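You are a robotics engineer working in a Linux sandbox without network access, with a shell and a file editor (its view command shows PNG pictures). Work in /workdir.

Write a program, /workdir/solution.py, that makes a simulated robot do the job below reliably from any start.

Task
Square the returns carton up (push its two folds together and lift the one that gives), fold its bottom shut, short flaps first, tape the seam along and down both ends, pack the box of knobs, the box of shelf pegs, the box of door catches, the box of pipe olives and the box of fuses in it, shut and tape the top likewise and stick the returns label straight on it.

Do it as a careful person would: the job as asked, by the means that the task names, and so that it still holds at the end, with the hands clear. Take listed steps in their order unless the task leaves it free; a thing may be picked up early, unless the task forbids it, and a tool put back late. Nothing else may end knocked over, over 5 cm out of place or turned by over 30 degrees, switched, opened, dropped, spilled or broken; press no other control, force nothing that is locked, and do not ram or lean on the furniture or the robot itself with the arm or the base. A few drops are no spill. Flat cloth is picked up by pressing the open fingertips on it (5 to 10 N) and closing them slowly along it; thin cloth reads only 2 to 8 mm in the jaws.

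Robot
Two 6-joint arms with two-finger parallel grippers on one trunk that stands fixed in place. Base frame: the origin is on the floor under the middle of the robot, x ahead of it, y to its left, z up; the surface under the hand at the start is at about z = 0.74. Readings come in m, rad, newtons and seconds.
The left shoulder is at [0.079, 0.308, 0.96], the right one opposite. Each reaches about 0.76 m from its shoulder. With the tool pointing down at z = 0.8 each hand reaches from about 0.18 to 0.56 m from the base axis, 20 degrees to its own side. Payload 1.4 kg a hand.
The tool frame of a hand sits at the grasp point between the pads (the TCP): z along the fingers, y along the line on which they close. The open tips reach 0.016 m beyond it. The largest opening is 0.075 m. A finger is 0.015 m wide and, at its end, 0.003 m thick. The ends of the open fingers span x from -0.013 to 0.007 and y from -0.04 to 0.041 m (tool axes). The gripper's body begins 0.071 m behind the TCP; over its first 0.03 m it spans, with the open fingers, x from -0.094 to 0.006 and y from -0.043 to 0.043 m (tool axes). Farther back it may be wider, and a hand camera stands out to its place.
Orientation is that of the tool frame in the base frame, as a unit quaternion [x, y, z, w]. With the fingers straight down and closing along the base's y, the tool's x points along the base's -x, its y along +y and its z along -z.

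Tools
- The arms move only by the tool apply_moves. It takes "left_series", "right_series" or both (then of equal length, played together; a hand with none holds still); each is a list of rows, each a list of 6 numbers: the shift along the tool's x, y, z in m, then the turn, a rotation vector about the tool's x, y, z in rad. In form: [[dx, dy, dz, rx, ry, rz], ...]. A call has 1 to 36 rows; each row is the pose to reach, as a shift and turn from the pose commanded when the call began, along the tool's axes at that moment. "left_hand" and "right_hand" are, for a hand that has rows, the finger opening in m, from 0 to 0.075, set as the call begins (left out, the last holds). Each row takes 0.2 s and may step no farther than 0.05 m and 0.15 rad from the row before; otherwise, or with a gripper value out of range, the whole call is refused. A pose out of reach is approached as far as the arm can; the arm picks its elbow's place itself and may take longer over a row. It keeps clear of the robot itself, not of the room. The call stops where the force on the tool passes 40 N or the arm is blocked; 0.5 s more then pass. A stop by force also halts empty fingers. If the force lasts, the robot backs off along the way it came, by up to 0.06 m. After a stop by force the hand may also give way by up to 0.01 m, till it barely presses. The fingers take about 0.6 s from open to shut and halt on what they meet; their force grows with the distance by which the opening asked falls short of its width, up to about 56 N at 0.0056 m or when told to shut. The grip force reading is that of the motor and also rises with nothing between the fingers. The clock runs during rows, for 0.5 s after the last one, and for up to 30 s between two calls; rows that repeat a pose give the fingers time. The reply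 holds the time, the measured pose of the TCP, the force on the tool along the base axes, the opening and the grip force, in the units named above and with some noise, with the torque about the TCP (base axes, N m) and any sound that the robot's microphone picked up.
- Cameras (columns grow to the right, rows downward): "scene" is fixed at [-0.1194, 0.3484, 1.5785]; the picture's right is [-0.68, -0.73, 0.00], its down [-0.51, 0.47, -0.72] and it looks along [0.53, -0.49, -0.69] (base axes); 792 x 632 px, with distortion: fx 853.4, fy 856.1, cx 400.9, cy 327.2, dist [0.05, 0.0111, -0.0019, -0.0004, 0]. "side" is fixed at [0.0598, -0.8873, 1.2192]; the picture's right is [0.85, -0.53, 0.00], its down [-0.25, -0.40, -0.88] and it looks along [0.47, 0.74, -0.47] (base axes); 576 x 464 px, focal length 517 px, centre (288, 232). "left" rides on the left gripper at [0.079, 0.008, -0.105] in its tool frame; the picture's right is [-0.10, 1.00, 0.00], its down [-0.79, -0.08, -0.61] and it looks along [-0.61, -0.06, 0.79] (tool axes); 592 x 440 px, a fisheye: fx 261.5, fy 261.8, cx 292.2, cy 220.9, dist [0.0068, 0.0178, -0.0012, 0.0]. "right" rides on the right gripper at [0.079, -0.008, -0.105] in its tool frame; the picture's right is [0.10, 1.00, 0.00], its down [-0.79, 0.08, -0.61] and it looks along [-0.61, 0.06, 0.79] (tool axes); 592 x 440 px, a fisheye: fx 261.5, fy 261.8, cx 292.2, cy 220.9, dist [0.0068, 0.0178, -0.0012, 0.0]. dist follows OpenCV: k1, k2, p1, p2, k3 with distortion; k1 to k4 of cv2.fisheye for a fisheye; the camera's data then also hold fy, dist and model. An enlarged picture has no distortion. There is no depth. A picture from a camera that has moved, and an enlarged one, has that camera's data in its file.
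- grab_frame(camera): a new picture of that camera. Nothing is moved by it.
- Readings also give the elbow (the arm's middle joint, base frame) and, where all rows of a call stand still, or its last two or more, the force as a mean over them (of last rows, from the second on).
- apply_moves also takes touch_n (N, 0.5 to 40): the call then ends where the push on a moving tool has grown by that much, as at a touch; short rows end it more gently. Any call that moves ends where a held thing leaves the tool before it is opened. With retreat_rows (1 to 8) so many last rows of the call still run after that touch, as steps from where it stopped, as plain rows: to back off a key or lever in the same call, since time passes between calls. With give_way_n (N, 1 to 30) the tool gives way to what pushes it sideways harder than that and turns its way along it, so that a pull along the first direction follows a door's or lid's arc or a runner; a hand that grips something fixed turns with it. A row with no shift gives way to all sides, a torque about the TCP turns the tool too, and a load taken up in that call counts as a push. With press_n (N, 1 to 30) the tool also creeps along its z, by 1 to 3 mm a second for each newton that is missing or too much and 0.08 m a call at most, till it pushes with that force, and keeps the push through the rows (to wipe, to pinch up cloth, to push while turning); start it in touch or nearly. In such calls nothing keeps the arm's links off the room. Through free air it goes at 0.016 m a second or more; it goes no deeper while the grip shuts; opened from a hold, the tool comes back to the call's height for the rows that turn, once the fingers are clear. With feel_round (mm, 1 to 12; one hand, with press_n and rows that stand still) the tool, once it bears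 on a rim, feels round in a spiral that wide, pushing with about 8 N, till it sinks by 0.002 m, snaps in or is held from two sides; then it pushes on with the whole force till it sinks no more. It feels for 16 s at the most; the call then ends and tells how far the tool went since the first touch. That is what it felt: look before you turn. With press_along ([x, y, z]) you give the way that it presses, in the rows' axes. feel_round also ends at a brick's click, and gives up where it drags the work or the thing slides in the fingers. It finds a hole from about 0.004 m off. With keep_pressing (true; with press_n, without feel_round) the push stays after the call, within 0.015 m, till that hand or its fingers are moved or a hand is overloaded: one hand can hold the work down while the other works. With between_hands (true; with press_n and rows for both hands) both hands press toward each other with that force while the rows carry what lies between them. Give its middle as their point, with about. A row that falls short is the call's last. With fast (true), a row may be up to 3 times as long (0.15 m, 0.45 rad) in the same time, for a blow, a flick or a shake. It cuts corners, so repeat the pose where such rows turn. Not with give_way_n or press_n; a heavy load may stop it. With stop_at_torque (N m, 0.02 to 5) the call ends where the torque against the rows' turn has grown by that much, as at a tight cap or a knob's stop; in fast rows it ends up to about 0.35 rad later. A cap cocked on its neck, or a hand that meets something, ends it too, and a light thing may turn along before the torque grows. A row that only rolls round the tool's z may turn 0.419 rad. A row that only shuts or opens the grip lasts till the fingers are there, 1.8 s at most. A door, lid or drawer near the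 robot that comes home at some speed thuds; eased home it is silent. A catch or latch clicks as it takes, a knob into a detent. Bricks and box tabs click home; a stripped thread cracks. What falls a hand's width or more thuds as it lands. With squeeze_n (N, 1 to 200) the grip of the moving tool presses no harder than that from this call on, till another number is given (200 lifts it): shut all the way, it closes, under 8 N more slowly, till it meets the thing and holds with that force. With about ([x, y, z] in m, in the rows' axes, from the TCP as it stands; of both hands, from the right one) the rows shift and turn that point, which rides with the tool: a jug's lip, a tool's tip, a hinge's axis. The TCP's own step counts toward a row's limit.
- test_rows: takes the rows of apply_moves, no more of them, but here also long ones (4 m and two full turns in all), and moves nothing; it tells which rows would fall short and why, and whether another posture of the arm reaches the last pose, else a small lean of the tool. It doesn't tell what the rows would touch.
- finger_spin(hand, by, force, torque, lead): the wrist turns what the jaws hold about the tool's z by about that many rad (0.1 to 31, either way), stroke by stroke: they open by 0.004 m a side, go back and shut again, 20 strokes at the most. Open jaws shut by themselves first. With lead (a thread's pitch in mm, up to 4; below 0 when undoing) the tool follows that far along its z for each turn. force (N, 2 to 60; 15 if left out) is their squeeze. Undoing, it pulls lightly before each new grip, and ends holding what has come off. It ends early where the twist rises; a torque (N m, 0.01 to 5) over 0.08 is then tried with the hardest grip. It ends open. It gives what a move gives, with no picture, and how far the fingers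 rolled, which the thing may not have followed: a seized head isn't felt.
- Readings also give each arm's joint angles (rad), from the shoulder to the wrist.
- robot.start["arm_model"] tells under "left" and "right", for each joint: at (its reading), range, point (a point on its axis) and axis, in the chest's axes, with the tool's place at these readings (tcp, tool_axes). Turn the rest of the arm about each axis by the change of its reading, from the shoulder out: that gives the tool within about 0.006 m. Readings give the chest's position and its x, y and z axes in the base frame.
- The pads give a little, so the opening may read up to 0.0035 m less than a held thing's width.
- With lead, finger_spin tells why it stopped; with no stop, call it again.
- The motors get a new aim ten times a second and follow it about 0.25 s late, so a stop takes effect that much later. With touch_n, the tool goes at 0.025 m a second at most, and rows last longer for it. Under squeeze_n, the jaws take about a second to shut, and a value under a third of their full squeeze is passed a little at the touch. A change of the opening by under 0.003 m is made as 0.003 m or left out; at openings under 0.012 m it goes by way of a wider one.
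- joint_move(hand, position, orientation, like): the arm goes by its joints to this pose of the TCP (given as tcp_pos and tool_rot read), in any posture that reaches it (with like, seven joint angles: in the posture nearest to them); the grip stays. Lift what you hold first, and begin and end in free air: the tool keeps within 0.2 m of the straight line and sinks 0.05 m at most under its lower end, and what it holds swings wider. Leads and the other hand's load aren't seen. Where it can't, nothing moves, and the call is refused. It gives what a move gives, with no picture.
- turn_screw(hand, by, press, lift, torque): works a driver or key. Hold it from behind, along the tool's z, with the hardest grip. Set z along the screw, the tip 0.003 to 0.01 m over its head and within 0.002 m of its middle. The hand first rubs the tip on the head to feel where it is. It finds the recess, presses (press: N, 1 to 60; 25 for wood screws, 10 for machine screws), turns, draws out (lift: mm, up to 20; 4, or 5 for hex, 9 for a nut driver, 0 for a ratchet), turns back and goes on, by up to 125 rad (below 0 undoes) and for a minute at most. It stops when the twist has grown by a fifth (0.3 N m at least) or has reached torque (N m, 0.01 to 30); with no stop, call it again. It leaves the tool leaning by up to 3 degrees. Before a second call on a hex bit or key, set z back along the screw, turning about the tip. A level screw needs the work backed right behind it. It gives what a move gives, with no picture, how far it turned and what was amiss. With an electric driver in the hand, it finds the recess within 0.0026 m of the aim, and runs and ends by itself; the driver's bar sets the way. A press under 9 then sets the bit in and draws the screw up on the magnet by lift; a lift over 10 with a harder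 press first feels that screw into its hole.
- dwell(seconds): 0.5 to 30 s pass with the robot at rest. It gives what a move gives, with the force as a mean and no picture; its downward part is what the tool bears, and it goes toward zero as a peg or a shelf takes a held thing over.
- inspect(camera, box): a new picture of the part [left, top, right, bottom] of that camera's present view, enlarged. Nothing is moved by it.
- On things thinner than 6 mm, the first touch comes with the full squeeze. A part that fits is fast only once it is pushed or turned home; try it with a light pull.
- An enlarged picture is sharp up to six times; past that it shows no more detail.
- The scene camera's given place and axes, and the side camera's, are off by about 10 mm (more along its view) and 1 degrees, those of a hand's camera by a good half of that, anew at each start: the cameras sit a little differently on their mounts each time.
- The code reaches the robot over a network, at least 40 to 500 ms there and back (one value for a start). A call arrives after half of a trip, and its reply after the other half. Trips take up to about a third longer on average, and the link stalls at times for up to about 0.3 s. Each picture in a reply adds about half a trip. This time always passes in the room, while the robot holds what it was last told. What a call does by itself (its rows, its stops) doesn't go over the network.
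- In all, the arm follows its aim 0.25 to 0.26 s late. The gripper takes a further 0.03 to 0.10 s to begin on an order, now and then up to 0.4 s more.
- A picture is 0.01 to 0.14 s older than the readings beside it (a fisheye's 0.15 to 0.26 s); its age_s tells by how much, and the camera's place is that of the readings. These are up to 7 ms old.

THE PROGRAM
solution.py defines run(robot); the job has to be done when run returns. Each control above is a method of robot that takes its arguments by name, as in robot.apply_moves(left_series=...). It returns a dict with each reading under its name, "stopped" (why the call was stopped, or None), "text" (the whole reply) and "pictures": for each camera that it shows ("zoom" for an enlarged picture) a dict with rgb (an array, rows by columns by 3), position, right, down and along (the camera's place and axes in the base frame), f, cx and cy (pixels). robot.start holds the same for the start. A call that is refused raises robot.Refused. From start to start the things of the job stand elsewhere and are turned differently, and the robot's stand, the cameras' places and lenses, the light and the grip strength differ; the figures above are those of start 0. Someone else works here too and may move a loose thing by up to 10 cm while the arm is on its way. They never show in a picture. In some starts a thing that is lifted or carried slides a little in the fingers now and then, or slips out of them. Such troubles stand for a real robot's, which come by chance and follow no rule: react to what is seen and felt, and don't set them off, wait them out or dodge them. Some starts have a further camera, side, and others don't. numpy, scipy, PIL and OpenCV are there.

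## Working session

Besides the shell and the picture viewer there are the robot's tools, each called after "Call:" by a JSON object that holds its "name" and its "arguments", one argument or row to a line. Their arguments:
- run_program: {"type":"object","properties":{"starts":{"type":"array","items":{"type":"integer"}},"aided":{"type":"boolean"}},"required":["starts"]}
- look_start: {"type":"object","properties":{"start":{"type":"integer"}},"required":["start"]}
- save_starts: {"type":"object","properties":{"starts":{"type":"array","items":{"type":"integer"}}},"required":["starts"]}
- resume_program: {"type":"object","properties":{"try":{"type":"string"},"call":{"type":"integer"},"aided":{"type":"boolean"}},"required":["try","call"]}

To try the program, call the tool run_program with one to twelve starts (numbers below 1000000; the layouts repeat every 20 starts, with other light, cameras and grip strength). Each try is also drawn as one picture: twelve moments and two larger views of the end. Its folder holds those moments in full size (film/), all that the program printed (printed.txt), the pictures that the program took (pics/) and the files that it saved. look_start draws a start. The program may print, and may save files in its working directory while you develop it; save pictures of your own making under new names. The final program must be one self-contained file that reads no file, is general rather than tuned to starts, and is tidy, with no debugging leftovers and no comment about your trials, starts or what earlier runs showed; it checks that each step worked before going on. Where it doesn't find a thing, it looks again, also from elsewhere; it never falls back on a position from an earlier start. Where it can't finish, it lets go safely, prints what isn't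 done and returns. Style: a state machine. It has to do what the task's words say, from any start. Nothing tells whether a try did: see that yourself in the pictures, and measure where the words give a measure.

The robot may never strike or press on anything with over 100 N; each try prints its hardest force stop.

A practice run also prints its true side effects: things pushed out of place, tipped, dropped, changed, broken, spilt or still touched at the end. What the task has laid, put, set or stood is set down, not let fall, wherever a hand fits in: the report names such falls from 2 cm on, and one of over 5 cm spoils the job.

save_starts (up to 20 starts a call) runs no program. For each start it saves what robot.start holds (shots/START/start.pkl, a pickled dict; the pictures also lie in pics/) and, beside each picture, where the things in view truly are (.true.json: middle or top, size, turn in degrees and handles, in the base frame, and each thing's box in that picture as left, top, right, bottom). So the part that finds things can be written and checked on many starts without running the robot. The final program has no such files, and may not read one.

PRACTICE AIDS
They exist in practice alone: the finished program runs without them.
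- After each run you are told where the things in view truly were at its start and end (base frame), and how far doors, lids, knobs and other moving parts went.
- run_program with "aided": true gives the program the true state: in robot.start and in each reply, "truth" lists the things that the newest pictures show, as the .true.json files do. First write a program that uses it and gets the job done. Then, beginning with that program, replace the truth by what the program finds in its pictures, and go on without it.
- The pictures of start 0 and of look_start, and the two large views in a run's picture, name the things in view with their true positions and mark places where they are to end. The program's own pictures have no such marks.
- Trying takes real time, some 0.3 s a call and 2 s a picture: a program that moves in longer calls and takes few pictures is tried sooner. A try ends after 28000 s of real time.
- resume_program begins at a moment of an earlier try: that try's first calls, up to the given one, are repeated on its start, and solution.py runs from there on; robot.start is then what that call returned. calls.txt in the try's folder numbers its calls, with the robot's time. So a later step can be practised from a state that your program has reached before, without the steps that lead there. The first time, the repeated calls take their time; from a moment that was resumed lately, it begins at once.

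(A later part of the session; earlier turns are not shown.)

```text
truly, parts that move: returns carton left bottom flap turns from 90 (shut) to 0 (open) degrees: 0 at the start, 0 to 149.9 on the way, 89.7 at the end; returns carton front bottom flap turns from 90 (shut) to 0 (open) degrees: 0 at the start, -7 to 90.3 on the way, 90 at the end; returns carton left wall turns from 90 (shut) to 0 (open) degrees: 2 at the start, 2 to 135 on the way, 89.4 at the end; returns carton back bottom flap turns from 90 (shut) to 0 (open) degrees: 0 at the start, -6.4 to 90.3 on the way, 90 at the end; returns carton right bottom flap turns from 90 (shut) to 0 (open) degrees: -0 at the start, -0.4 to 149.7 on the way, 89.7 at the end; returns carton back wall turns from 90 (shut) to 0 (open) degrees: 178 at the start, 45 to 178 on the way, 90.6 at the end; returns carton left top flap turns from 90 (shut) to 0 (open) degrees: 0 at the start, -0.7 to 146 on the way, 91.9 at the end; returns carton front top flap turns from 90 (shut) to 0 (open) degrees: 0 at the start, -0.2 to 90.4 on the way, 90.4 at the end
The carton is packed, taped and labelled.

start 228: the program ran to its end; ended at 213 s after 144 calls; force stops 0; side effects: none; picture: runs/068_start228/film.png
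truly, at the start (base frame, m): returns carton middle [0.531, -0.146, 0.742], turned -89.0 degrees; box of knobs middle [0.345, -0.139, 0.758], turned -49.0 degrees; returns carton inside top [0.486, -0.146, 0.828], turned -89.0 degrees; box of shelf pegs middle [0.346, 0.013, 0.755], turned -14.0 degrees; box of door catches middle [0.372, 0.133, 0.757], turned 95.0 degrees; box of pipe olives middle [0.453, 0.036, 0.756], turned -56.0 degrees; box of fuses middle [0.475, 0.164, 0.754], turned 127.0 degrees; returns label middle [0.621, 0.092, 0.815], turned -123.0 degrees; returns carton front bottom flap middle [0.437, -0.147, 0.742], turned to 0.0 degrees (shut 90.0, open 0.0); returns carton left bottom flap middle [0.441, -0.112, 0.749], turned to 0.0 degrees (shut 90.0, open 0.0); returns carton back bottom flap middle [0.439, -0.317, 0.752], turned to 0.0 degrees (shut 90.0, open 0.0); returns carton right bottom flap middle [0.443, -0.352, 0.745], turned to -0.0 degrees (shut 90.0, open 0.0); returns carton left wall middle [0.531, -0.111, 0.749], turned to 2.0 degrees (shut 90.0, open 0.0); returns carton back wall middle [0.533, -0.316, 0.752], turned to 178.0 degrees (shut 90.0, open 0.0); returns carton right wall middle [0.533, -0.351, 0.745], turned to 2.0 degrees (shut 90.0, open 0.0); returns carton left top flap middle [0.621, -0.11, 0.749], turned to 0.0 degrees (shut 90.0, open 0.0)
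truly, at the end (base frame, m): returns carton middle [0.556, -0.117, 0.742], turned -97.0 degrees; box of knobs middle [0.311, -0.3, 0.758], turned -90.0 degrees; returns carton inside top [0.512, -0.112, 0.829], turned -97.0 degrees; box of shelf pegs middle [0.349, 0.242, 0.755], turned 30.0 degrees; box of door catches middle [0.372, 0.133, 0.757], turned 95.0 degrees; box of pipe olives middle [0.31, 0.041, 0.756], turned -90.0 degrees; box of fuses middle [0.475, 0.164, 0.754], turned 127.0 degrees; returns label middle [0.625, 0.077, 0.815], turned -114.0 degrees; returns carton right bottom flap middle [0.442, -0.304, 0.774], turned to 0.0 degrees (shut 90.0, open 0.0); returns carton back bottom flap middle [0.443, -0.262, 0.81], turned to 0.0 degrees (shut 90.0, open 0.0); red tape gun middle [0.547, -0.571, 0.769], turned -13.0 degrees; returns carton right wall middle [0.531, -0.315, 0.774], turned to 22.1 degrees (shut 90.0, open 0.0); returns carton back wall middle [0.537, -0.274, 0.81], turned to 157.9 degrees (shut 90.0, open 0.0)
truly, parts that move: returns carton front bottom flap turns from 90 (shut) to 0 (open) degrees: 0 at the start, 0 to 0 on the way, -0 at the end; returns carton left bottom flap turns from 90 (shut) to 0 (open) degrees: 0 at the start, 0 to 0.1 on the way, 0.1 at the end; returns carton back bottom flap turns from 90 (shut) to 0 (open) degrees: 0 at the start, 0 to 0 on the way, 0 at the end; returns carton right bottom flap turns from 90 (shut) to 0 (open) degrees: -0 at the start, -0 to -0 on the way, 0 at the end; returns carton left wall turns from 90 (shut) to 0 (open) degrees: 2 at the start, 2 to 77.4 on the way, 22.1 at the end; returns carton back wall turns from 90 (shut) to 0 (open) degrees: 178 at the start, 102.6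 to 178 on the way, 157.9 at the end; returns carton right wall turns from 90 (shut) to 0 (open) degrees: 2 at the start, 2 to 77.4 on the way, 22.1 at the end; returns carton left top flap turns from 90 (shut) to 0 (open) degrees: 0 at the start, 0 to 3.5 on the way, 0.8 at the end
While trying to square the carton up: the carton isn't square.
While trying to square the carton up: the arms can't square the carton.
While trying to square the carton up: the arms can't square the carton.
While trying to square the carton up: the arms can't square the carton.
While trying to square the carton up: the arms can't square the carton.
Not done: square the carton up; stand it on end; fold the bottom's short flaps; fold the bottom's long flaps; tape the bottom; turn the carton over; pack the boxes; fold the top's short flaps; fold the top's long flaps; tape the top; put the tape gun back; peel the label off; lay it on the carton; press it on.

start 250: the program ran to its end; ended at 1035 s after 860 calls; force stops 0; side effects: none; picture: runs/068_start250/film.png
truly, at the start (base frame, m): returns carton middle [0.425, -0.195, 0.742], turned -90.0 degrees; box of knobs middle [0.285, 0.142, 0.758], turned -66.0 degrees; returns carton inside top [0.38, -0.195, 0.828], turned -90.0 degrees; box of shelf pegs middle [0.41, 0.079, 0.755], turned -4.0 degrees; box of door catches middle [0.398, 0.206, 0.757], turned 108.0 degrees; box of pipe olives middle [0.445, -0.005, 0.756], turned -5.0 degrees; box of fuses middle [0.608, -0.047, 0.754], turned 23.0 degrees; returns label middle [0.53, 0.105, 0.815], turned -90.0 degrees; returns carton front bottom flap middle [0.331, -0.195, 0.742], turned to 0.0 degrees (shut 90.0, open 0.0); returns carton left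 bottom flap middle [0.335, -0.16, 0.749], turned to 0.0 degrees (shut 90.0, open 0.0); returns carton left wall middle [0.425, -0.16, 0.749], turned to 2.0 degrees (shut 90.0, open 0.0); returns carton back bottom flap middle [0.331, -0.365, 0.752], turned to 0.0 degrees (shut 90.0, open 0.0); returns carton back wall middle [0.425, -0.365, 0.752], turned to 178.0 degrees (shut 90.0, open 0.0); returns carton right bottom flap middle [0.335, -0.4, 0.745], turned to -0.0 degrees (shut 90.0, open 0.0); returns carton right wall middle [0.425, -0.4, 0.745], turned to 2.0 degrees (shut 90.0, open 0.0); returns carton left top flap middle [0.515, -0.16, 0.749], turned to 0.0 degrees (shut 90.0, open 0.0)
truly, at the end (base frame, m): returns carton middle [0.526, -0.099, 0.792], turned -52.0 degrees; box of knobs middle [0.496, -0.126, 0.765], turned 128.0 degrees; returns carton inside top [0.458, -0.153, 0.748], turned -52.0 degrees; box of door catches middle [0.416, -0.188, 0.764], turned -50.0 degrees; box of pipe olives middle [0.493, -0.13, 0.799], turned 129.0 degrees; box of fuses middle [0.421, -0.184, 0.795], turned -51.0 degrees; returns label middle [0.494, -0.123, 0.845], turned -140.0 degrees; returns carton back top flap middle [0.424, -0.181, 0.843], turned to 90.2 degrees (shut 90.0, open 0.0); returns carton left top flap middle [0.409, -0.092, 0.839], turned to 90.0 degrees (shut 90.0, open 0.0); returns carton front top flap middle [0.492, -0.126, 0.843], turned to 90.3 degrees (shut 90.0, open 0.0); returns carton right top flap middle [0.507, -0.215, 0.839], turned to 90.0 degrees (shut 90.0, open 0.0); returns carton back wall middle [0.39, -0.207, 0.792], turned to 90.2 degrees (shut 90.0, open 0.0); returns carton left wall middle [0.382, -0.058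, 0.792], turned to 89.8 degrees (shut 90.0, open 0.0); returns carton back bottom flap middle [0.424, -0.181, 0.742], turned to 90.0 degrees (shut 90.0, open 0.0); returns carton right wall middle [0.533, -0.249, 0.792], turned to 89.8 degrees (shut 90.0, open 0.0); returns carton left bottom flap middle [0.409, -0.092, 0.745], turned to 89.7 degrees (shut 90.0, open 0.0)
truly, parts that move: returns carton front bottom flap turns from 90 (shut) to 0 (open) degrees: 0 at the start, -4.1 to 90.3 on the way, 90 at the end; returns carton left bottom flap turns from 90 (shut) to 0 (open) degrees: 0 at the start, -0.4 to 148.5 on the way, 89.7 at the end; returns carton left wall turns from 90 (shut) to 0 (open) degrees: 2 at the start, 2 to 135 on the way, 89.8 at the end; returns carton back bottom flap turns from 90 (shut) to 0 (open) degrees: 0 at the start, -5.2 to 90.3 on the way, 90 at the end; returns carton back wall turns from 90 (shut) to 0 (open) degrees: 178 at the start, 45 to 178 on the way, 90.2 at the end; returns carton right bottom flap turns from 90 (shut) to 0 (open) degrees: -0 at the start, -0 to 150.2 on the way, 89.7 at the end; returns carton right wall turns from 90 (shut) to 0 (open) degrees: 2 at the start, 2 to 135 on the way, 89.8 at the end; returns carton left top flap turns from 90 (shut) to 0 (open) degrees: 0 at the start, 0 to 148.9 on the way, 90 at the end
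The carton is packed, taped and labelled.

start 231: the program ran to its end; ended at 1180 s after 890 calls; force stops 0; side effects: none; picture: runs/068_start231/film.png
truly, at the start (base frame, m): returns carton middle [0.412, -0.087, 0.742], turned -71.0 degrees; box of knobs middle [0.235, 0.152, 0.758], turned 3.0 degrees; returns carton inside top [0.37, -0.102, 0.828], turned -71.0 degrees; box of shelf pegs middle [0.405, 0.196, 0.755], turned 133.0 degrees; box of door catches middle [0.383, 0.318, 0.757], turned -26.0 degrees; box of pipe olives middle [0.606, 0.094, 0.756], turned -140.0 degrees; box of fuses middle [0.359, 0.104, 0.754], turned -20.0 degrees; returns label middle [0.521, 0.219, 0.815], turned -95.0 degrees; returns carton left bottom flap middle [0.316, -0.084, 0.749], turned to 0.0 degrees (shut 90.0, open 0.0); label feeder middle [0.547, 0.217, 0.777], turned -95.0 degrees; returns carton front bottom flap middle [0.324, -0.118, 0.742], turned to 0.0 degrees (shut 90.0, open 0.0); returns carton left wall middle [0.401, -0.054, 0.749], turned to 2.0 degrees (shut 90.0, open 0.0); returns carton left top flap middle [0.486, -0.025, 0.749], turned to 0.0 degrees (shut 90.0, open 0.0); returns carton back bottom flap middle [0.379, -0.279, 0.752], turned to 0.0 degrees (shut 90.0, open 0.0); returns carton front top flap middle [0.501, -0.057, 0.742], turned to 0.0 degrees (shut 90.0, open 0.0); returns carton right bottom flap middle [0.394, -0.311, 0.745], turned to -0.0 degrees (shut 90.0, open 0.0)
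truly, at the end (base frame, m): returns carton middle [0.526, -0.104, 0.792], turned -52.0 degrees; returns carton inside top [0.458, -0.158, 0.748], turned -52.0 degrees; box of shelf pegs middle [0.461, -0.157, 0.758], turned 130.0 degrees; box of door catches middle [0.416, -0.193, 0.764], turned -51.0 degrees; box of pipe olives middle [0.493, -0.132, 0.799], turned 129.0 degrees; box of fuses middle [0.421, -0.186, 0.795], turned -52.0 degrees; returns label middle [0.493, -0.132, 0.845], turned -142.0 degrees; returns carton back top flap middle [0.424, -0.186, 0.843], turned to 90.3 degrees (shut 90.0, open 0.0); returns carton left top flap middle [0.41, -0.097, 0.838], turned to 91.3 degrees (shut 90.0, open 0.0); returns carton front top flap middle [0.492, -0.131, 0.843], turned to 90.4 degrees (shut 90.0, open 0.0); returns carton right top flap middle [0.507, -0.22, 0.837], turned to 92.6 degrees (shut 90.0, open 0.0); returns carton back wall middle [0.39, -0.213, 0.792], turned to 90.4 degrees (shut 90.0, open 0.0); returns carton left wall middle [0.383, -0.063, 0.792], turned to 89.6 degrees (shut 90.0, open 0.0); returns carton right wall middle [0.534, -0.254, 0.792], turned to 89.6 degrees (shut 90.0, open 0.0); returns carton back bottom flap middle [0.424, -0.186, 0.742], turned to 90.0 degrees (shut 90.0, open 0.0); returns carton left bottom flap middle [0.41, -0.097, 0.745], turned to 89.7 degrees (shut 90.0, open 0.0)
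truly, parts that move: returns carton left bottom flap turns from 90 (shut) to 0 (open) degrees: 0 at the start, 0 to 143.5 on the way, 89.7 at the end; returns carton front bottom flap turns from 90 (shut) to 0 (open) degrees: 0 at the start, -6.1 to 90.3 on the way, 90 at the end; returns carton left wall turns from 90 (shut) to 0 (open) degrees: 2 at the start, 2 to 135 on the way, 89.6 at the end; returns carton left top flap turns from 90 (shut) to 0 (open) degrees: 0 at the start, 0 to 147.6 on the way, 91.3 at the end; returns carton back bottom flap turns from 90 (shut) to 0 (open) degrees: 0 at the start, -7.3 to 90.3 on the way, 90 at the end; returns carton front top flap turns from 90 (shut) to 0 (open) degrees: 0 at the start, -0.2 to 90.4 on the way, 90.4 at the end; returns carton right bottom flap turns from 90 (shut) to 0 (open) degrees: -0 at the start, -1.3 to 144.5 on the way, 89.7 at the end; returns carton back wall turns from 90 (shut) to 0 (open) degrees: 178 at the start, 45 to 178 on the way, 90.4 at the end
While trying to find the things: the door catches can't be found.
The carton is packed, taped and labelled.

start 254: the program ran to its end; ended at 181 s after 118 calls; force stops 0; side effects: none; picture: runs/068_start254/film.png
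truly, at the start (base frame, m): returns carton middle [0.525, -0.245, 0.742], turned -90.0 degrees; box of knobs middle [0.392, -0.064, 0.758], turned 102.0 degrees; returns carton inside top [0.48, -0.245, 0.828], turned -90.0 degrees; box of shelf pegs middle [0.48, 0.031, 0.755], turned -96.0 degrees; box of door catches middle [0.405, 0.15, 0.757], turned -128.0 degrees; box of pipe olives middle [0.543, 0.146, 0.756], turned -153.0 degrees; box of fuses middle [0.723, -0.115, 0.754], turned 86.0 degrees; returns label middle [0.63, 0.055, 0.815], turned -90.0 degrees; returns carton left bottom flap middle [0.435, -0.21, 0.749], turned to 0.0 degrees (shut 90.0, open 0.0); returns carton front bottom flap middle [0.431, -0.245, 0.742], turned to 0.0 degrees (shut 90.0, open 0.0); returns carton left wall middle [0.525, -0.21, 0.749], turned to 2.0 degrees (shut 90.0, open 0.0); returns carton back bottom flap middle [0.431, -0.415, 0.752], turned to 0.0 degrees (shut 90.0, open 0.0); returns carton right bottom flap middle [0.435, -0.45, 0.745], turned to -0.0 degrees (shut 90.0, open 0.0); returns carton back wall middle [0.525, -0.415, 0.752], turned to 178.0 degrees (shut 90.0, open 0.0); returns carton left top flap middle [0.615, -0.21, 0.749], turned to 0.0 degrees (shut 90.0, open 0.0); returns carton front top flap middle [0.619, -0.245, 0.742], turned to 0.0 degrees (shut 90.0, open 0.0)
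truly, at the end (base frame, m): returns carton middle [0.525, -0.245, 0.742], turned -90.0 degrees; box of knobs middle [0.619, 0.204, 0.758], turned 121.0 degrees; returns carton inside top [0.48, -0.245, 0.828], turned -90.0 degrees; box of shelf pegs middle [0.5, 0.22, 0.755], turned -150.0 degrees; box of door catches middle [0.405, 0.15, 0.757], turned -128.0 degrees; box of pipe olives middle [0.543, 0.146, 0.756], turned -153.0 degrees; box of fuses middle [0.723, -0.115, 0.754], turned 86.0 degrees; returns label middle [0.63, 0.055, 0.815], turned -90.0 degrees; returns carton back bottom flap middle [0.431, -0.415, 0.752], turned to 0.0 degrees (shut 90.0, open 0.0); returns carton right bottom flap middle [0.435, -0.45, 0.745], turned to -0.0 degrees (shut 90.0, open 0.0); returns carton right wall middle [0.525, -0.45, 0.745], turned to 2.0 degrees (shut 90.0, open 0.0); returns carton back wall middle [0.525, -0.415, 0.752], turned to 178.0 degrees (shut 90.0, open 0.0); returns carton front bottom flap middle [0.431, -0.245, 0.742], turned to 0.0 degrees (shut 90.0, open 0.0); red tape gun middle [0.549, -0.666, 0.769], turned 10.0 degrees; returns carton left bottom flap middle [0.435, -0.21, 0.749], turned to 0.0 degrees (shut 90.0, open 0.0); returns carton right top flap middle [0.615, -0.45, 0.745], turned to -0.0 degrees (shut 90.0, open 0.0)
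truly, parts that move: returns carton left bottom flap turns from 90 (shut) to 0 (open) degrees: 0 at the start, 0 to 0 on the way, 0 at the end; returns carton front bottom flap turns from 90 (shut) to 0 (open) degrees: 0 at the start, 0 to 0 on the way, 0 at the end; returns carton left wall turns from 90 (shut) to 0 (open) degrees: 2 at the start, 2 to 2 on the way, 2 at the end; returns carton back bottom flap turns from 90 (shut) to 0 (open) degrees: 0 at the start, 0 to 0 on the way, 0 at the end; returns carton right bottom flap turns from 90 (shut) to 0 (open) degrees: -0 at the start, -0 to -0 on the way, -0 at the end; returns carton back wall turns from 90 (shut) to 0 (open) degrees: 178 at the start, 178 to 178 on the way, 178 at the end; returns carton left top flap turns from 90 (shut) to 0 (open) degrees: 0 at the start, 0 to 0 on the way, 0 at the end; returns carton front top flap turns from 90 (shut) to 0 (open) degrees: 0 at the start, 0 to 0 on the way, 0 at the end
While trying to make room for the carton: there is no way to move the fuses aside.
While trying to make room for the carton: there is no way to move the fuses aside.
While trying to make room for the carton: there is no way to move the fuses aside.
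While trying to make room for the carton: there is no way to move the fuses aside.
While trying to make room for the carton: there is no way to move the fuses aside.
Not done: make room for the carton; square the carton up; stand it on end; fold the bottom's short flaps; fold the bottom's long flaps; tape the bottom; turn the carton over; pack the boxes; fold the top's short flaps; fold the top's long flaps; tape the top; put the tape gun back; peel the label off; lay it on the carton; press it on.

start 238: the program ran to its end; ended at 1058 s after 855 calls; force stops 0; side effects: none; picture: runs/068_start238/film.png
truly, at the start (base frame, m): returns carton middle [0.525, -0.195, 0.742], turned -90.0 degrees; box of knobs middle [0.425, 0.224, 0.758], turned 18.0 degrees; returns carton inside top [0.48, -0.195, 0.828], turned -90.0 degrees; box of shelf pegs middle [0.53, 0.147, 0.755], turned -121.0 degrees; box of door catches middle [0.398, 0.058, 0.757], turned -54.0 degrees; box of pipe olives middle [0.5, -0.017, 0.756], turned 0.0 degrees; box of fuses middle [0.66, -0.037, 0.754], turned 147.0 degrees; returns label middle [0.63, 0.105, 0.815], turned -90.0 degrees; returns carton front bottom flap middle [0.431, -0.195, 0.742], turned to 0.0 degrees (shut 90.0, open 0.0); returns carton left bottom flap middle [0.435, -0.16, 0.749], turned to 0.0 degrees (shut 90.0, open 0.0); returns carton back bottom flap middle [0.431, -0.365, 0.752], turned to 0.0 degrees (shut 90.0, open 0.0); returns carton right bottom flap middle [0.435, -0.4, 0.745], turned to -0.0 degrees (shut 90.0, open 0.0); returns carton left wall middle [0.525, -0.16, 0.749], turned to 2.0 degrees (shut 90.0, open 0.0); returns carton back wall middle [0.525, -0.365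, 0.752], turned to 178.0 degrees (shut 90.0, open 0.0); returns carton right wall middle [0.525, -0.4, 0.745], turned to 2.0 degrees (shut 90.0, open 0.0); returns carton left top flap middle [0.615, -0.16, 0.749], turned to 0.0 degrees (shut 90.0, open 0.0)
truly, at the end (base frame, m): returns carton middle [0.535, -0.097, 0.792], turned -52.0 degrees; box of knobs middle [0.504, -0.119, 0.765], turned -51.0 degrees; returns carton inside top [0.467, -0.151, 0.748], turned -52.0 degrees; box of shelf pegs middle [0.47, -0.151, 0.758], turned 129.0 degrees; box of door catches middle [0.424, -0.183, 0.764], turned -49.0 degrees; box of pipe olives middle [0.501, -0.127, 0.799], turned 130.0 degrees; box of fuses middle [0.43, -0.178, 0.795], turned -50.0 degrees; returns label middle [0.43, -0.183, 0.845], turned -143.0 degrees; returns carton back top flap middle [0.433, -0.179, 0.843], turned to 90.2 degrees (shut 90.0, open 0.0); returns carton right top flap middle [0.516, -0.213, 0.839], turned to 90.0 degrees (shut 90.0, open 0.0); returns carton front top flap middle [0.501, -0.124, 0.843], turned to 90.2 degrees (shut 90.0, open 0.0); returns carton left top flap middle [0.419, -0.09, 0.839], turned to 90.0 degrees (shut 90.0, open 0.0); returns carton back wall middle [0.4, -0.206, 0.792], turned to 90.4 degrees (shut 90.0, open 0.0); returns carton right wall middle [0.543, -0.247, 0.792], turned to 89.6 degrees (shut 90.0, open 0.0); returns carton back bottom flap middle [0.433, -0.179, 0.742], turned to 90.0 degrees (shut 90.0, open 0.0); returns carton left wall middle [0.392, -0.056, 0.792], turned to 89.6 degrees (shut 90.0, open 0.0)
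truly, parts that move: returns carton front bottom flap turns from 90 (shut) to 0 (open) degrees: 0 at the start, -5.7 to 90.3 on the way, 90 at the end; returns carton left bottom flap turns from 90 (shut) to 0 (open) degrees: 0 at the start, -0.1 to 149.3 on the way, 89.7 at the end; returns carton back bottom flap turns from 90 (shut) to 0 (open) degrees: 0 at the start, -5.2 to 90.3 on the way, 90 at the end; returns carton right bottom flap turns from 90 (shut) to 0 (open) degrees: -0 at the start, -1.3 to 149.8 on the way, 89.7 at the end; returns carton left wall turns from 90 (shut) to 0 (open) degrees: 2 at the start, 2 to 134.4 on the way, 89.6 at the end; returns carton back wall turns from 90 (shut) to 0 (open) degrees: 178 at the start, 45.6 to 178 on the way, 90.4 at the end; returns carton right wall turns from 90 (shut) to 0 (open) degrees: 2 at the start, 2 to 134.4 on the way, 89.6 at the end; returns carton left top flap turns from 90 (shut) to 0 (open) degrees: 0 at the start, 0 to 151.8 on the way, 90 at the end
The carton is packed, taped and labelled.

start 237: the program ran to its end; ended at 1277 s after 898 calls; force stops 0; side effects: none; picture: runs/068_start237/film.png
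truly, at the start (base frame, m): returns carton middle [0.447, -0.21, 0.742], turned -112.0 degrees; box of knobs middle [0.358, -0.005, 0.758], turned 20.0 degrees; returns carton inside top [0.405, -0.193, 0.828], turned -112.0 degrees; box of shelf pegs middle [0.379, 0.255, 0.755], turned 99.0 degrees; box of door catches middle [0.392, 0.149, 0.757], turned 47.0 degrees; box of pipe olives middle [0.539, 0.011, 0.756], turned -6.0 degrees; box of fuses middle [0.666, 0.023, 0.754], turned -21.0 degrees; returns label middle [0.53, 0.148, 0.815], turned -66.0 degrees; returns carton front bottom flap middle [0.36, -0.175, 0.742], turned to 0.0 degrees (shut 90.0, open 0.0); returns carton left bottom flap middle [0.377, -0.144, 0.749], turned to 0.0 degrees (shut 90.0, open 0.0); returns carton back bottom flap middle [0.295, -0.332, 0.752], turned to 0.0 degrees (shut 90.0, open 0.0); returns carton left wall middle [0.46, -0.178, 0.749], turned to 2.0 degrees (shut 90.0, open 0.0); returns carton back wall middle [0.382, -0.367, 0.752], turned to 178.0 degrees (shut 90.0, open 0.0); returns carton right bottom flap middle [0.285, -0.366, 0.745], turned to -0.0 degrees (shut 90.0, open 0.0); returns carton right wall middle [0.368, -0.4, 0.745], turned to 2.0 degrees (shut 90.0, open 0.0); returns carton front top flap middle [0.533, -0.246, 0.742], turned to 0.0 degrees (shut 90.0, open 0.0)
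truly, at the end (base frame, m): returns carton middle [0.538, -0.1, 0.792], turned -52.0 degrees; box of knobs middle [0.507, -0.123, 0.765], turned -49.0 degrees; returns carton inside top [0.47, -0.154, 0.748], turned -52.0 degrees; box of shelf pegs middle [0.467, -0.157, 0.758], turned -51.0 degrees; box of door catches middle [0.424, -0.187, 0.764], turned -48.0 degrees; box of pipe olives middle [0.508, -0.133, 0.799], turned 131.0 degrees; box of fuses middle [0.433, -0.183, 0.795], turned -50.0 degrees; returns label middle [0.437, -0.183, 0.845], turned -141.0 degrees; returns carton back top flap middle [0.437, -0.183, 0.843], turned to 90.2 degrees (shut 90.0, open 0.0); returns carton front top flap middle [0.504, -0.127, 0.843], turned to 90.2 degrees (shut 90.0, open 0.0); returns carton left top flap middle [0.422, -0.093, 0.839], turned to 90.0 degrees (shut 90.0, open 0.0); returns carton right top flap middle [0.519, -0.217, 0.839], turned to 90.0 degrees (shut 90.0, open 0.0); returns carton left wall middle [0.395, -0.06, 0.792], turned to 89.2 degrees (shut 90.0, open 0.0); returns carton back wall middle [0.403, -0.21, 0.792], turned to 90.8 degrees (shut 90.0, open 0.0); returns carton right wall middle [0.547, -0.251, 0.792], turned to 89.2 degrees (shut 90.0, open 0.0); returns carton back bottom flap middle [0.437, -0.183, 0.742], turned to 90.0 degrees (shut 90.0, open 0.0)
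truly, parts that move: returns carton front bottom flap turns from 90 (shut) to 0 (open) degrees: 0 at the start, -4.7 to 90.3 on the way, 90 at the end; returns carton left bottom flap turns from 90 (shut) to 0 (open) degrees: 0 at the start, -0.1 to 148.5 on the way, 89.7 at the end; returns carton back bottom flap turns from 90 (shut) to 0 (open) degrees: 0 at the start, -4.6 to 90.3 on the way, 90 at the end; returns carton left wall turns from 90 (shut) to 0 (open) degrees: 2 at the start, 2 to 135 on the way, 89.2 at the end; returns carton back wall turns from 90 (shut) to 0 (open) degrees: 178 at the start, 45 to 178 on the way, 90.8 at the end; returns carton right bottom flap turns from 90 (shut) to 0 (open) degrees: -0 at the start, -0.9 to 151.1 on the way, 89.7 at the end; returns carton right wall turns from 90 (shut) to 0 (open) degrees: 2 at the start, 2 to 135 on the way, 89.2 at the end; returns carton front top flap turns from 90 (shut) to 0 (open) degrees: 0 at the start, -0.2 to 90.3 on the way, 90.2 at the end
While trying to tape the top: the left hand has slid off the seam.
While trying to tape the top: the right hand has missed the flap.
The carton is packed, taped and labelled.

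start 226: the program ran to its end; ended at 681 s after 474 calls; force stops 0; side effects: none; picture: runs/068_start226/film.png
truly, at the start (base frame, m): returns carton middle [0.461, -0.215, 0.742], turned -65.0 degrees; box of knobs middle [0.468, 0.015, 0.758], turned 83.0 degrees; returns carton inside top [0.421, -0.234, 0.828], turned -65.0 degrees; box of shelf pegs middle [0.454, 0.145, 0.755], turned 133.0 degrees; box of door catches middle [0.374, 0.012, 0.757], turned -123.0 degrees; box of pipe olives middle [0.744, -0.113, 0.756], turned 114.0 degrees; box of fuses middle [0.617, -0.077, 0.754], turned -147.0 degrees; returns label middle [0.597, 0.097, 0.815], turned -79.0 degrees; returns carton left bottom flap middle [0.365, -0.221, 0.749], turned to 0.0 degrees (shut 90.0, open 0.0); returns carton front bottom flap middle [0.376, -0.255, 0.742], turned to 0.0 degrees (shut 90.0, open 0.0); returns carton left wall middle [0.446, -0.183, 0.749], turned to 2.0 degrees (shut 90.0, open 0.0); returns carton back bottom flap middle [0.449, -0.408, 0.752], turned to 0.0 degrees (shut 90.0, open 0.0); returns carton right bottom flap middle [0.468, -0.438, 0.745], turned to -0.0 degrees (shut 90.0, open 0.0); returns carton left top flap middle [0.527, -0.144, 0.749], turned to 0.0 degrees (shut 90.0, open 0.0); returns carton back wall middle [0.534, -0.368, 0.752], turned to 178.0 degrees (shut 90.0, open 0.0); returns carton front top flap middle [0.546, -0.174, 0.742], turned to 0.0 degrees (shut 90.0, open 0.0)
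truly, at the end (base frame, m): returns carton middle [0.52, -0.025, 0.923], turned -83.0 degrees; box of knobs middle [0.355, -0.477, 0.758], turned -90.0 degrees; returns carton inside top [0.537, -0.023, 0.826], turned -83.0 degrees; box of shelf pegs middle [0.454, 0.145, 0.755], turned 133.0 degrees; box of door catches middle [0.375, 0.084, 0.757], turned -120.0 degrees; box of pipe olives middle [0.383, -0.605, 0.756], turned 30.0 degrees; box of fuses middle [0.36, 0.204, 0.754], turned -90.0 degrees; returns label middle [0.597, 0.097, 0.815], turned -79.0 degrees; returns carton right top flap middle [0.425, -0.162, 0.866], turned to 0.3 degrees (shut 90.0, open 0.0); red tape gun middle [0.567, -0.587, 0.769], turned 29.0 degrees
truly, parts that move: returns carton left bottom flap turns from 90 (shut) to 0 (open) degrees: 0 at the start, -0.4 to 143.5 on the way, 89.9 at the end; returns carton front bottom flap turns from 90 (shut) to 0 (open) degrees: 0 at the start, -3.3 to 90.3 on the way, 90.2 at the end; returns carton left wall turns from 90 (shut) to 0 (open) degrees: 2 at the start, 2 to 135 on the way, 89.1 at the end; returns carton back bottom flap turns from 90 (shut) to 0 (open) degrees: 0 at the start, -3.1 to 90.4 on the way, 90.3 at the end; returns carton right bottom flap turns from 90 (shut) to 0 (open) degrees: -0 at the start, -0.9 to 161.8 on the way, 93.7 at the end; returns carton left top flap turns from 90 (shut) to 0 (open) degrees: 0 at the start, -0.9 to 1 on the way, 0.8 at the end; returns carton back wall turns from 90 (shut) to 0 (open) degrees: 178 at the start, 45 to 178 on the way, 90.9 at the end; returns carton front top flap turns from 90 (shut) to 0 (open) degrees: 0 at the start, 0 to 2.3 on the way, 0.8 at the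 end
While trying to turn the carton over: the carton isn't seen.
While trying to turn the carton over: the carton isn't seen.
While trying to turn the carton over: the carton isn't seen.
While trying to turn the carton over: the carton isn't seen.
While trying to turn the carton over: the carton isn't seen.
Not done: turn the carton over; pack the boxes; fold the top's short flaps; fold the top's long flaps; tape the top; put the tape gun back; peel the label off; lay it on the carton; press it on.

start 247: the program ran to its end; ended at 1034 s after 906 calls; force stops 0; side effects: none; picture: runs/068_start247/film.png
truly, at the start (base frame, m): returns carton middle [0.409, -0.207, 0.742], turned -64.0 degrees; box of knobs middle [0.349, 0.018, 0.758], turned 63.0 degrees; returns carton inside top [0.369, -0.227, 0.828], turned -64.0 degrees; box of shelf pegs middle [0.474, 0.02, 0.755], turned -82.0 degrees; box of door catches middle [0.501, 0.134, 0.757], turned 139.0 degrees; box of pipe olives middle [0.366, 0.197, 0.756], turned -174.0 degrees; box of fuses middle [0.621, -0.036, 0.754], turned -92.0 degrees; returns label middle [0.636, 0.101, 0.815], turned -70.0 degrees; returns carton left bottom flap middle [0.313, -0.215, 0.749], turned to 0.0 degrees (shut 90.0, open 0.0); returns carton front bottom flap middle [0.325, -0.248, 0.742], turned to 0.0 degrees (shut 90.0, open 0.0); returns carton left wall middle [0.394, -0.176, 0.749], turned to 2.0 degrees (shut 90.0, open 0.0); returns carton back bottom flap middle [0.398, -0.401, 0.752], turned to 0.0 degrees (shut 90.0, open 0.0); returns carton back wall middle [0.482, -0.361, 0.752], turned to 178.0 degrees (shut 90.0, open 0.0); returns carton left top flap middle [0.475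, -0.137, 0.749], turned to 0.0 degrees (shut 90.0, open 0.0); returns carton front top flap middle [0.494, -0.167, 0.742], turned to 0.0 degrees (shut 90.0, open 0.0); returns carton right bottom flap middle [0.416, -0.431, 0.745], turned to -0.0 degrees (shut 90.0, open 0.0)
truly, at the end (base frame, m): returns carton middle [0.526, -0.093, 0.792], turned -51.0 degrees; box of knobs middle [0.502, -0.118, 0.765], turned -51.0 degrees; box of shelf pegs middle [0.458, -0.154, 0.758], turned 131.0 degrees; box of door catches middle [0.419, -0.181, 0.764], turned 131.0 degrees; box of fuses middle [0.423, -0.179, 0.795], turned -50.0 degrees; returns label middle [0.499, -0.118, 0.845], turned -141.0 degrees; returns carton back top flap middle [0.429, -0.181, 0.843], turned to 90.2 degrees (shut 90.0, open 0.0); returns carton right top flap middle [0.509, -0.212, 0.837], turned to 92.2 degrees (shut 90.0, open 0.0); returns carton front top flap middle [0.492, -0.12, 0.843], turned to 90.3 degrees (shut 90.0, open 0.0); returns carton left top flap middle [0.412, -0.089, 0.839], turned to 90.0 degrees (shut 90.0, open 0.0); returns carton back wall middle [0.396, -0.208, 0.792], turned to 92.3 degrees (shut 90.0, open 0.0); returns carton right wall middle [0.538, -0.244, 0.792], turned to 87.7 degrees (shut 90.0, open 0.0); returns carton back bottom flap middle [0.429, -0.181, 0.742], turned to 90.0 degrees (shut 90.0, open 0.0); returns carton right bottom flap middle [0.509, -0.212, 0.745], turned to 89.7 degrees (shut 90.0, open 0.0); returns carton left wall middle [0.383, -0.056, 0.792], turned to 87.7 degrees (shut 90.0, open 0.0); returns carton front bottom flap middle [0.492, -0.12, 0.742], turned to 90.0 degrees (shut 90.0, open 0.0)
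truly, parts that move: returns carton left bottom flap turns from 90 (shut) to 0 (open) degrees: 0 at the start, 0 to 153.4 on the way, 89.7 at the end; returns carton front bottom flap turns from 90 (shut) to 0 (open) degrees: 0 at the start, -6.5 to 90.3 on the way, 90 at the end; returns carton left wall turns from 90 (shut) to 0 (open) degrees: 2 at the start, 2 to 135 on the way, 87.7 at the end; returns carton back bottom flap turns from 90 (shut) to 0 (open) degrees: 0 at the start, -6.1 to 90.3 on the way, 90 at the end; returns carton back wall turns from 90 (shut) to 0 (open) degrees: 178 at the start, 45 to 178 on the way, 92.3 at the end; returns carton left top flap turns from 90 (shut) to 0 (open) degrees: 0 at the start, -0.1 to 152.4 on the way, 90 at the end; returns carton front top flap turns from 90 (shut) to 0 (open) degrees: 0 at the start, 0 to 90.3 on the way, 90.3 at the end; returns carton right bottom flap turns from 90 (shut) to 0 (open) degrees: -0 at the start, -0.8 to 159.7 on the way, 89.7 at the end
The carton is packed, taped and labelled.

start 233: the program ran to its end; ended at 898 s after 584 calls; force stops 0; side effects: none; picture: runs/068_start233/film.png
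truly, at the start (base frame, m): returns carton middle [0.362, -0.171, 0.742], turned -79.0 degrees; box of knobs middle [0.525, 0.057, 0.758], turned -89.0 degrees; returns carton inside top [0.318, -0.18, 0.828], turned -79.0 degrees; box of shelf pegs middle [0.335, 0.051, 0.755], turned 55.0 degrees; box of door catches middle [0.417, 0.268, 0.757], turned 106.0 degrees; box of pipe olives middle [0.443, 0.054, 0.756], turned -95.0 degrees; box of fuses middle [0.616, 0.065, 0.754], turned -147.0 degrees; returns label middle [0.536, 0.209, 0.815], turned -112.0 degrees; returns carton left wall middle [0.355, -0.136, 0.749], turned to 2.0 degrees (shut 90.0, open 0.0); returns carton front bottom flap middle [0.27, -0.189, 0.742], turned to 0.0 degrees (shut 90.0, open 0.0); returns carton left bottom flap middle [0.267, -0.154, 0.749], turned to 0.0 degrees (shut 90.0, open 0.0); returns carton back wall middle [0.396, -0.337, 0.752], turned to 178.0 degrees (shut 90.0, open 0.0); returns carton left top flap middle [0.443, -0.118, 0.749], turned to 0.0 degrees (shut 90.0, open 0.0); returns carton front top flap middle [0.454, -0.152, 0.742], turned to 0.0 degrees (shut 90.0, open 0.0); returns carton back bottom flap middle [0.304, -0.356, 0.752], turned to 0.0 degrees (shut 90.0, open 0.0); returns carton right wall middle [0.403, -0.372, 0.745], turned to 2.0 degrees (shut 90.0, open 0.0)
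truly, at the end (base frame, m): returns carton middle [0.544, -0.089, 0.792], turned -55.0 degrees; box of knobs middle [0.517, -0.108, 0.765], turned 128.0 degrees; returns carton inside top [0.474, -0.139, 0.748], turned -55.0 degrees; box of shelf pegs middle [0.477, -0.141, 0.76], turned -54.0 degrees; box of door catches middle [0.431, -0.174, 0.764], turned -55.0 degrees; box of pipe olives middle [0.275, 0.122, 0.756], turned -59.0 degrees; box of fuses middle [0.558, 0.064, 0.754], turned -179.0 degrees; returns label middle [0.536, 0.209, 0.815], turned -112.0 degrees; returns carton back top flap middle [0.406, -0.194, 0.886], turned to -0.6 degrees (shut 90.0, open 0.0); red tape gun middle [0.527, -0.611, 0.769], turned 31.0 degrees; returns carton right top flap middle [0.546, -0.241, 0.882], turned to 0.0 degrees (shut 90.0, open 0.0); returns carton back wall middle [0.406, -0.194, 0.792], turned to 92.0 degrees (shut 90.0, open 0.0); returns carton right wall middle [0.546, -0.241, 0.792], turned to 88.0 degrees (shut 90.0, open 0.0); returns carton back bottom flap middle [0.442, -0.169, 0.742], turned to 90.2 degrees (shut 90.0, open 0.0)
truly, parts that move: returns carton left wall turns from 90 (shut) to 0 (open) degrees: 2 at the start, 2 to 135 on the way, 88 at the end; returns carton front bottom flap turns from 90 (shut) to 0 (open) degrees: 0 at the start, -3.8 to 90.3 on the way, 90.2 at the end; returns carton left bottom flap turns from 90 (shut) to 0 (open) degrees: 0 at the start, 0 to 147.2 on the way, 89.9 at the end; returns carton back wall turns from 90 (shut) to 0 (open) degrees: 178 at the start, 45 to 178 on the way, 92 at the end; returns carton left top flap turns from 90 (shut) to 0 (open) degrees: 0 at the start, -0.1 to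 0 on the way, -0.1 at the end; returns carton front top flap turns from 90 (shut) to 0 (open) degrees: 0 at the start, 0 to 2.3 on the way, 0.3 at the end; returns carton back bottom flap turns from 90 (shut) to 0 (open) degrees: 0 at the start, -4.7 to 90.3 on the way, 90.2 at the end; returns carton right wall turns from 90 (shut) to 0 (open) degrees: 2 at the start, 2 to 135 on the way, 88 at the end
While trying to pack the boxes: right hand out of reach, approached as far as the arm can.
While trying to pack the boxes: right hand out of reach, approached as far as the arm can.
While trying to pack the boxes: right hand out of reach, approached as far as the arm can.
While trying to pack the boxes: right hand out of reach, approached as far as the arm can.
While trying to pack the boxes: right hand out of reach, approached as far as the arm can.
Not done: pack the boxes; fold the top's short flaps; fold the top's long flaps; tape the top; put the tape gun back; peel the label off; lay it on the carton; press it on.
```

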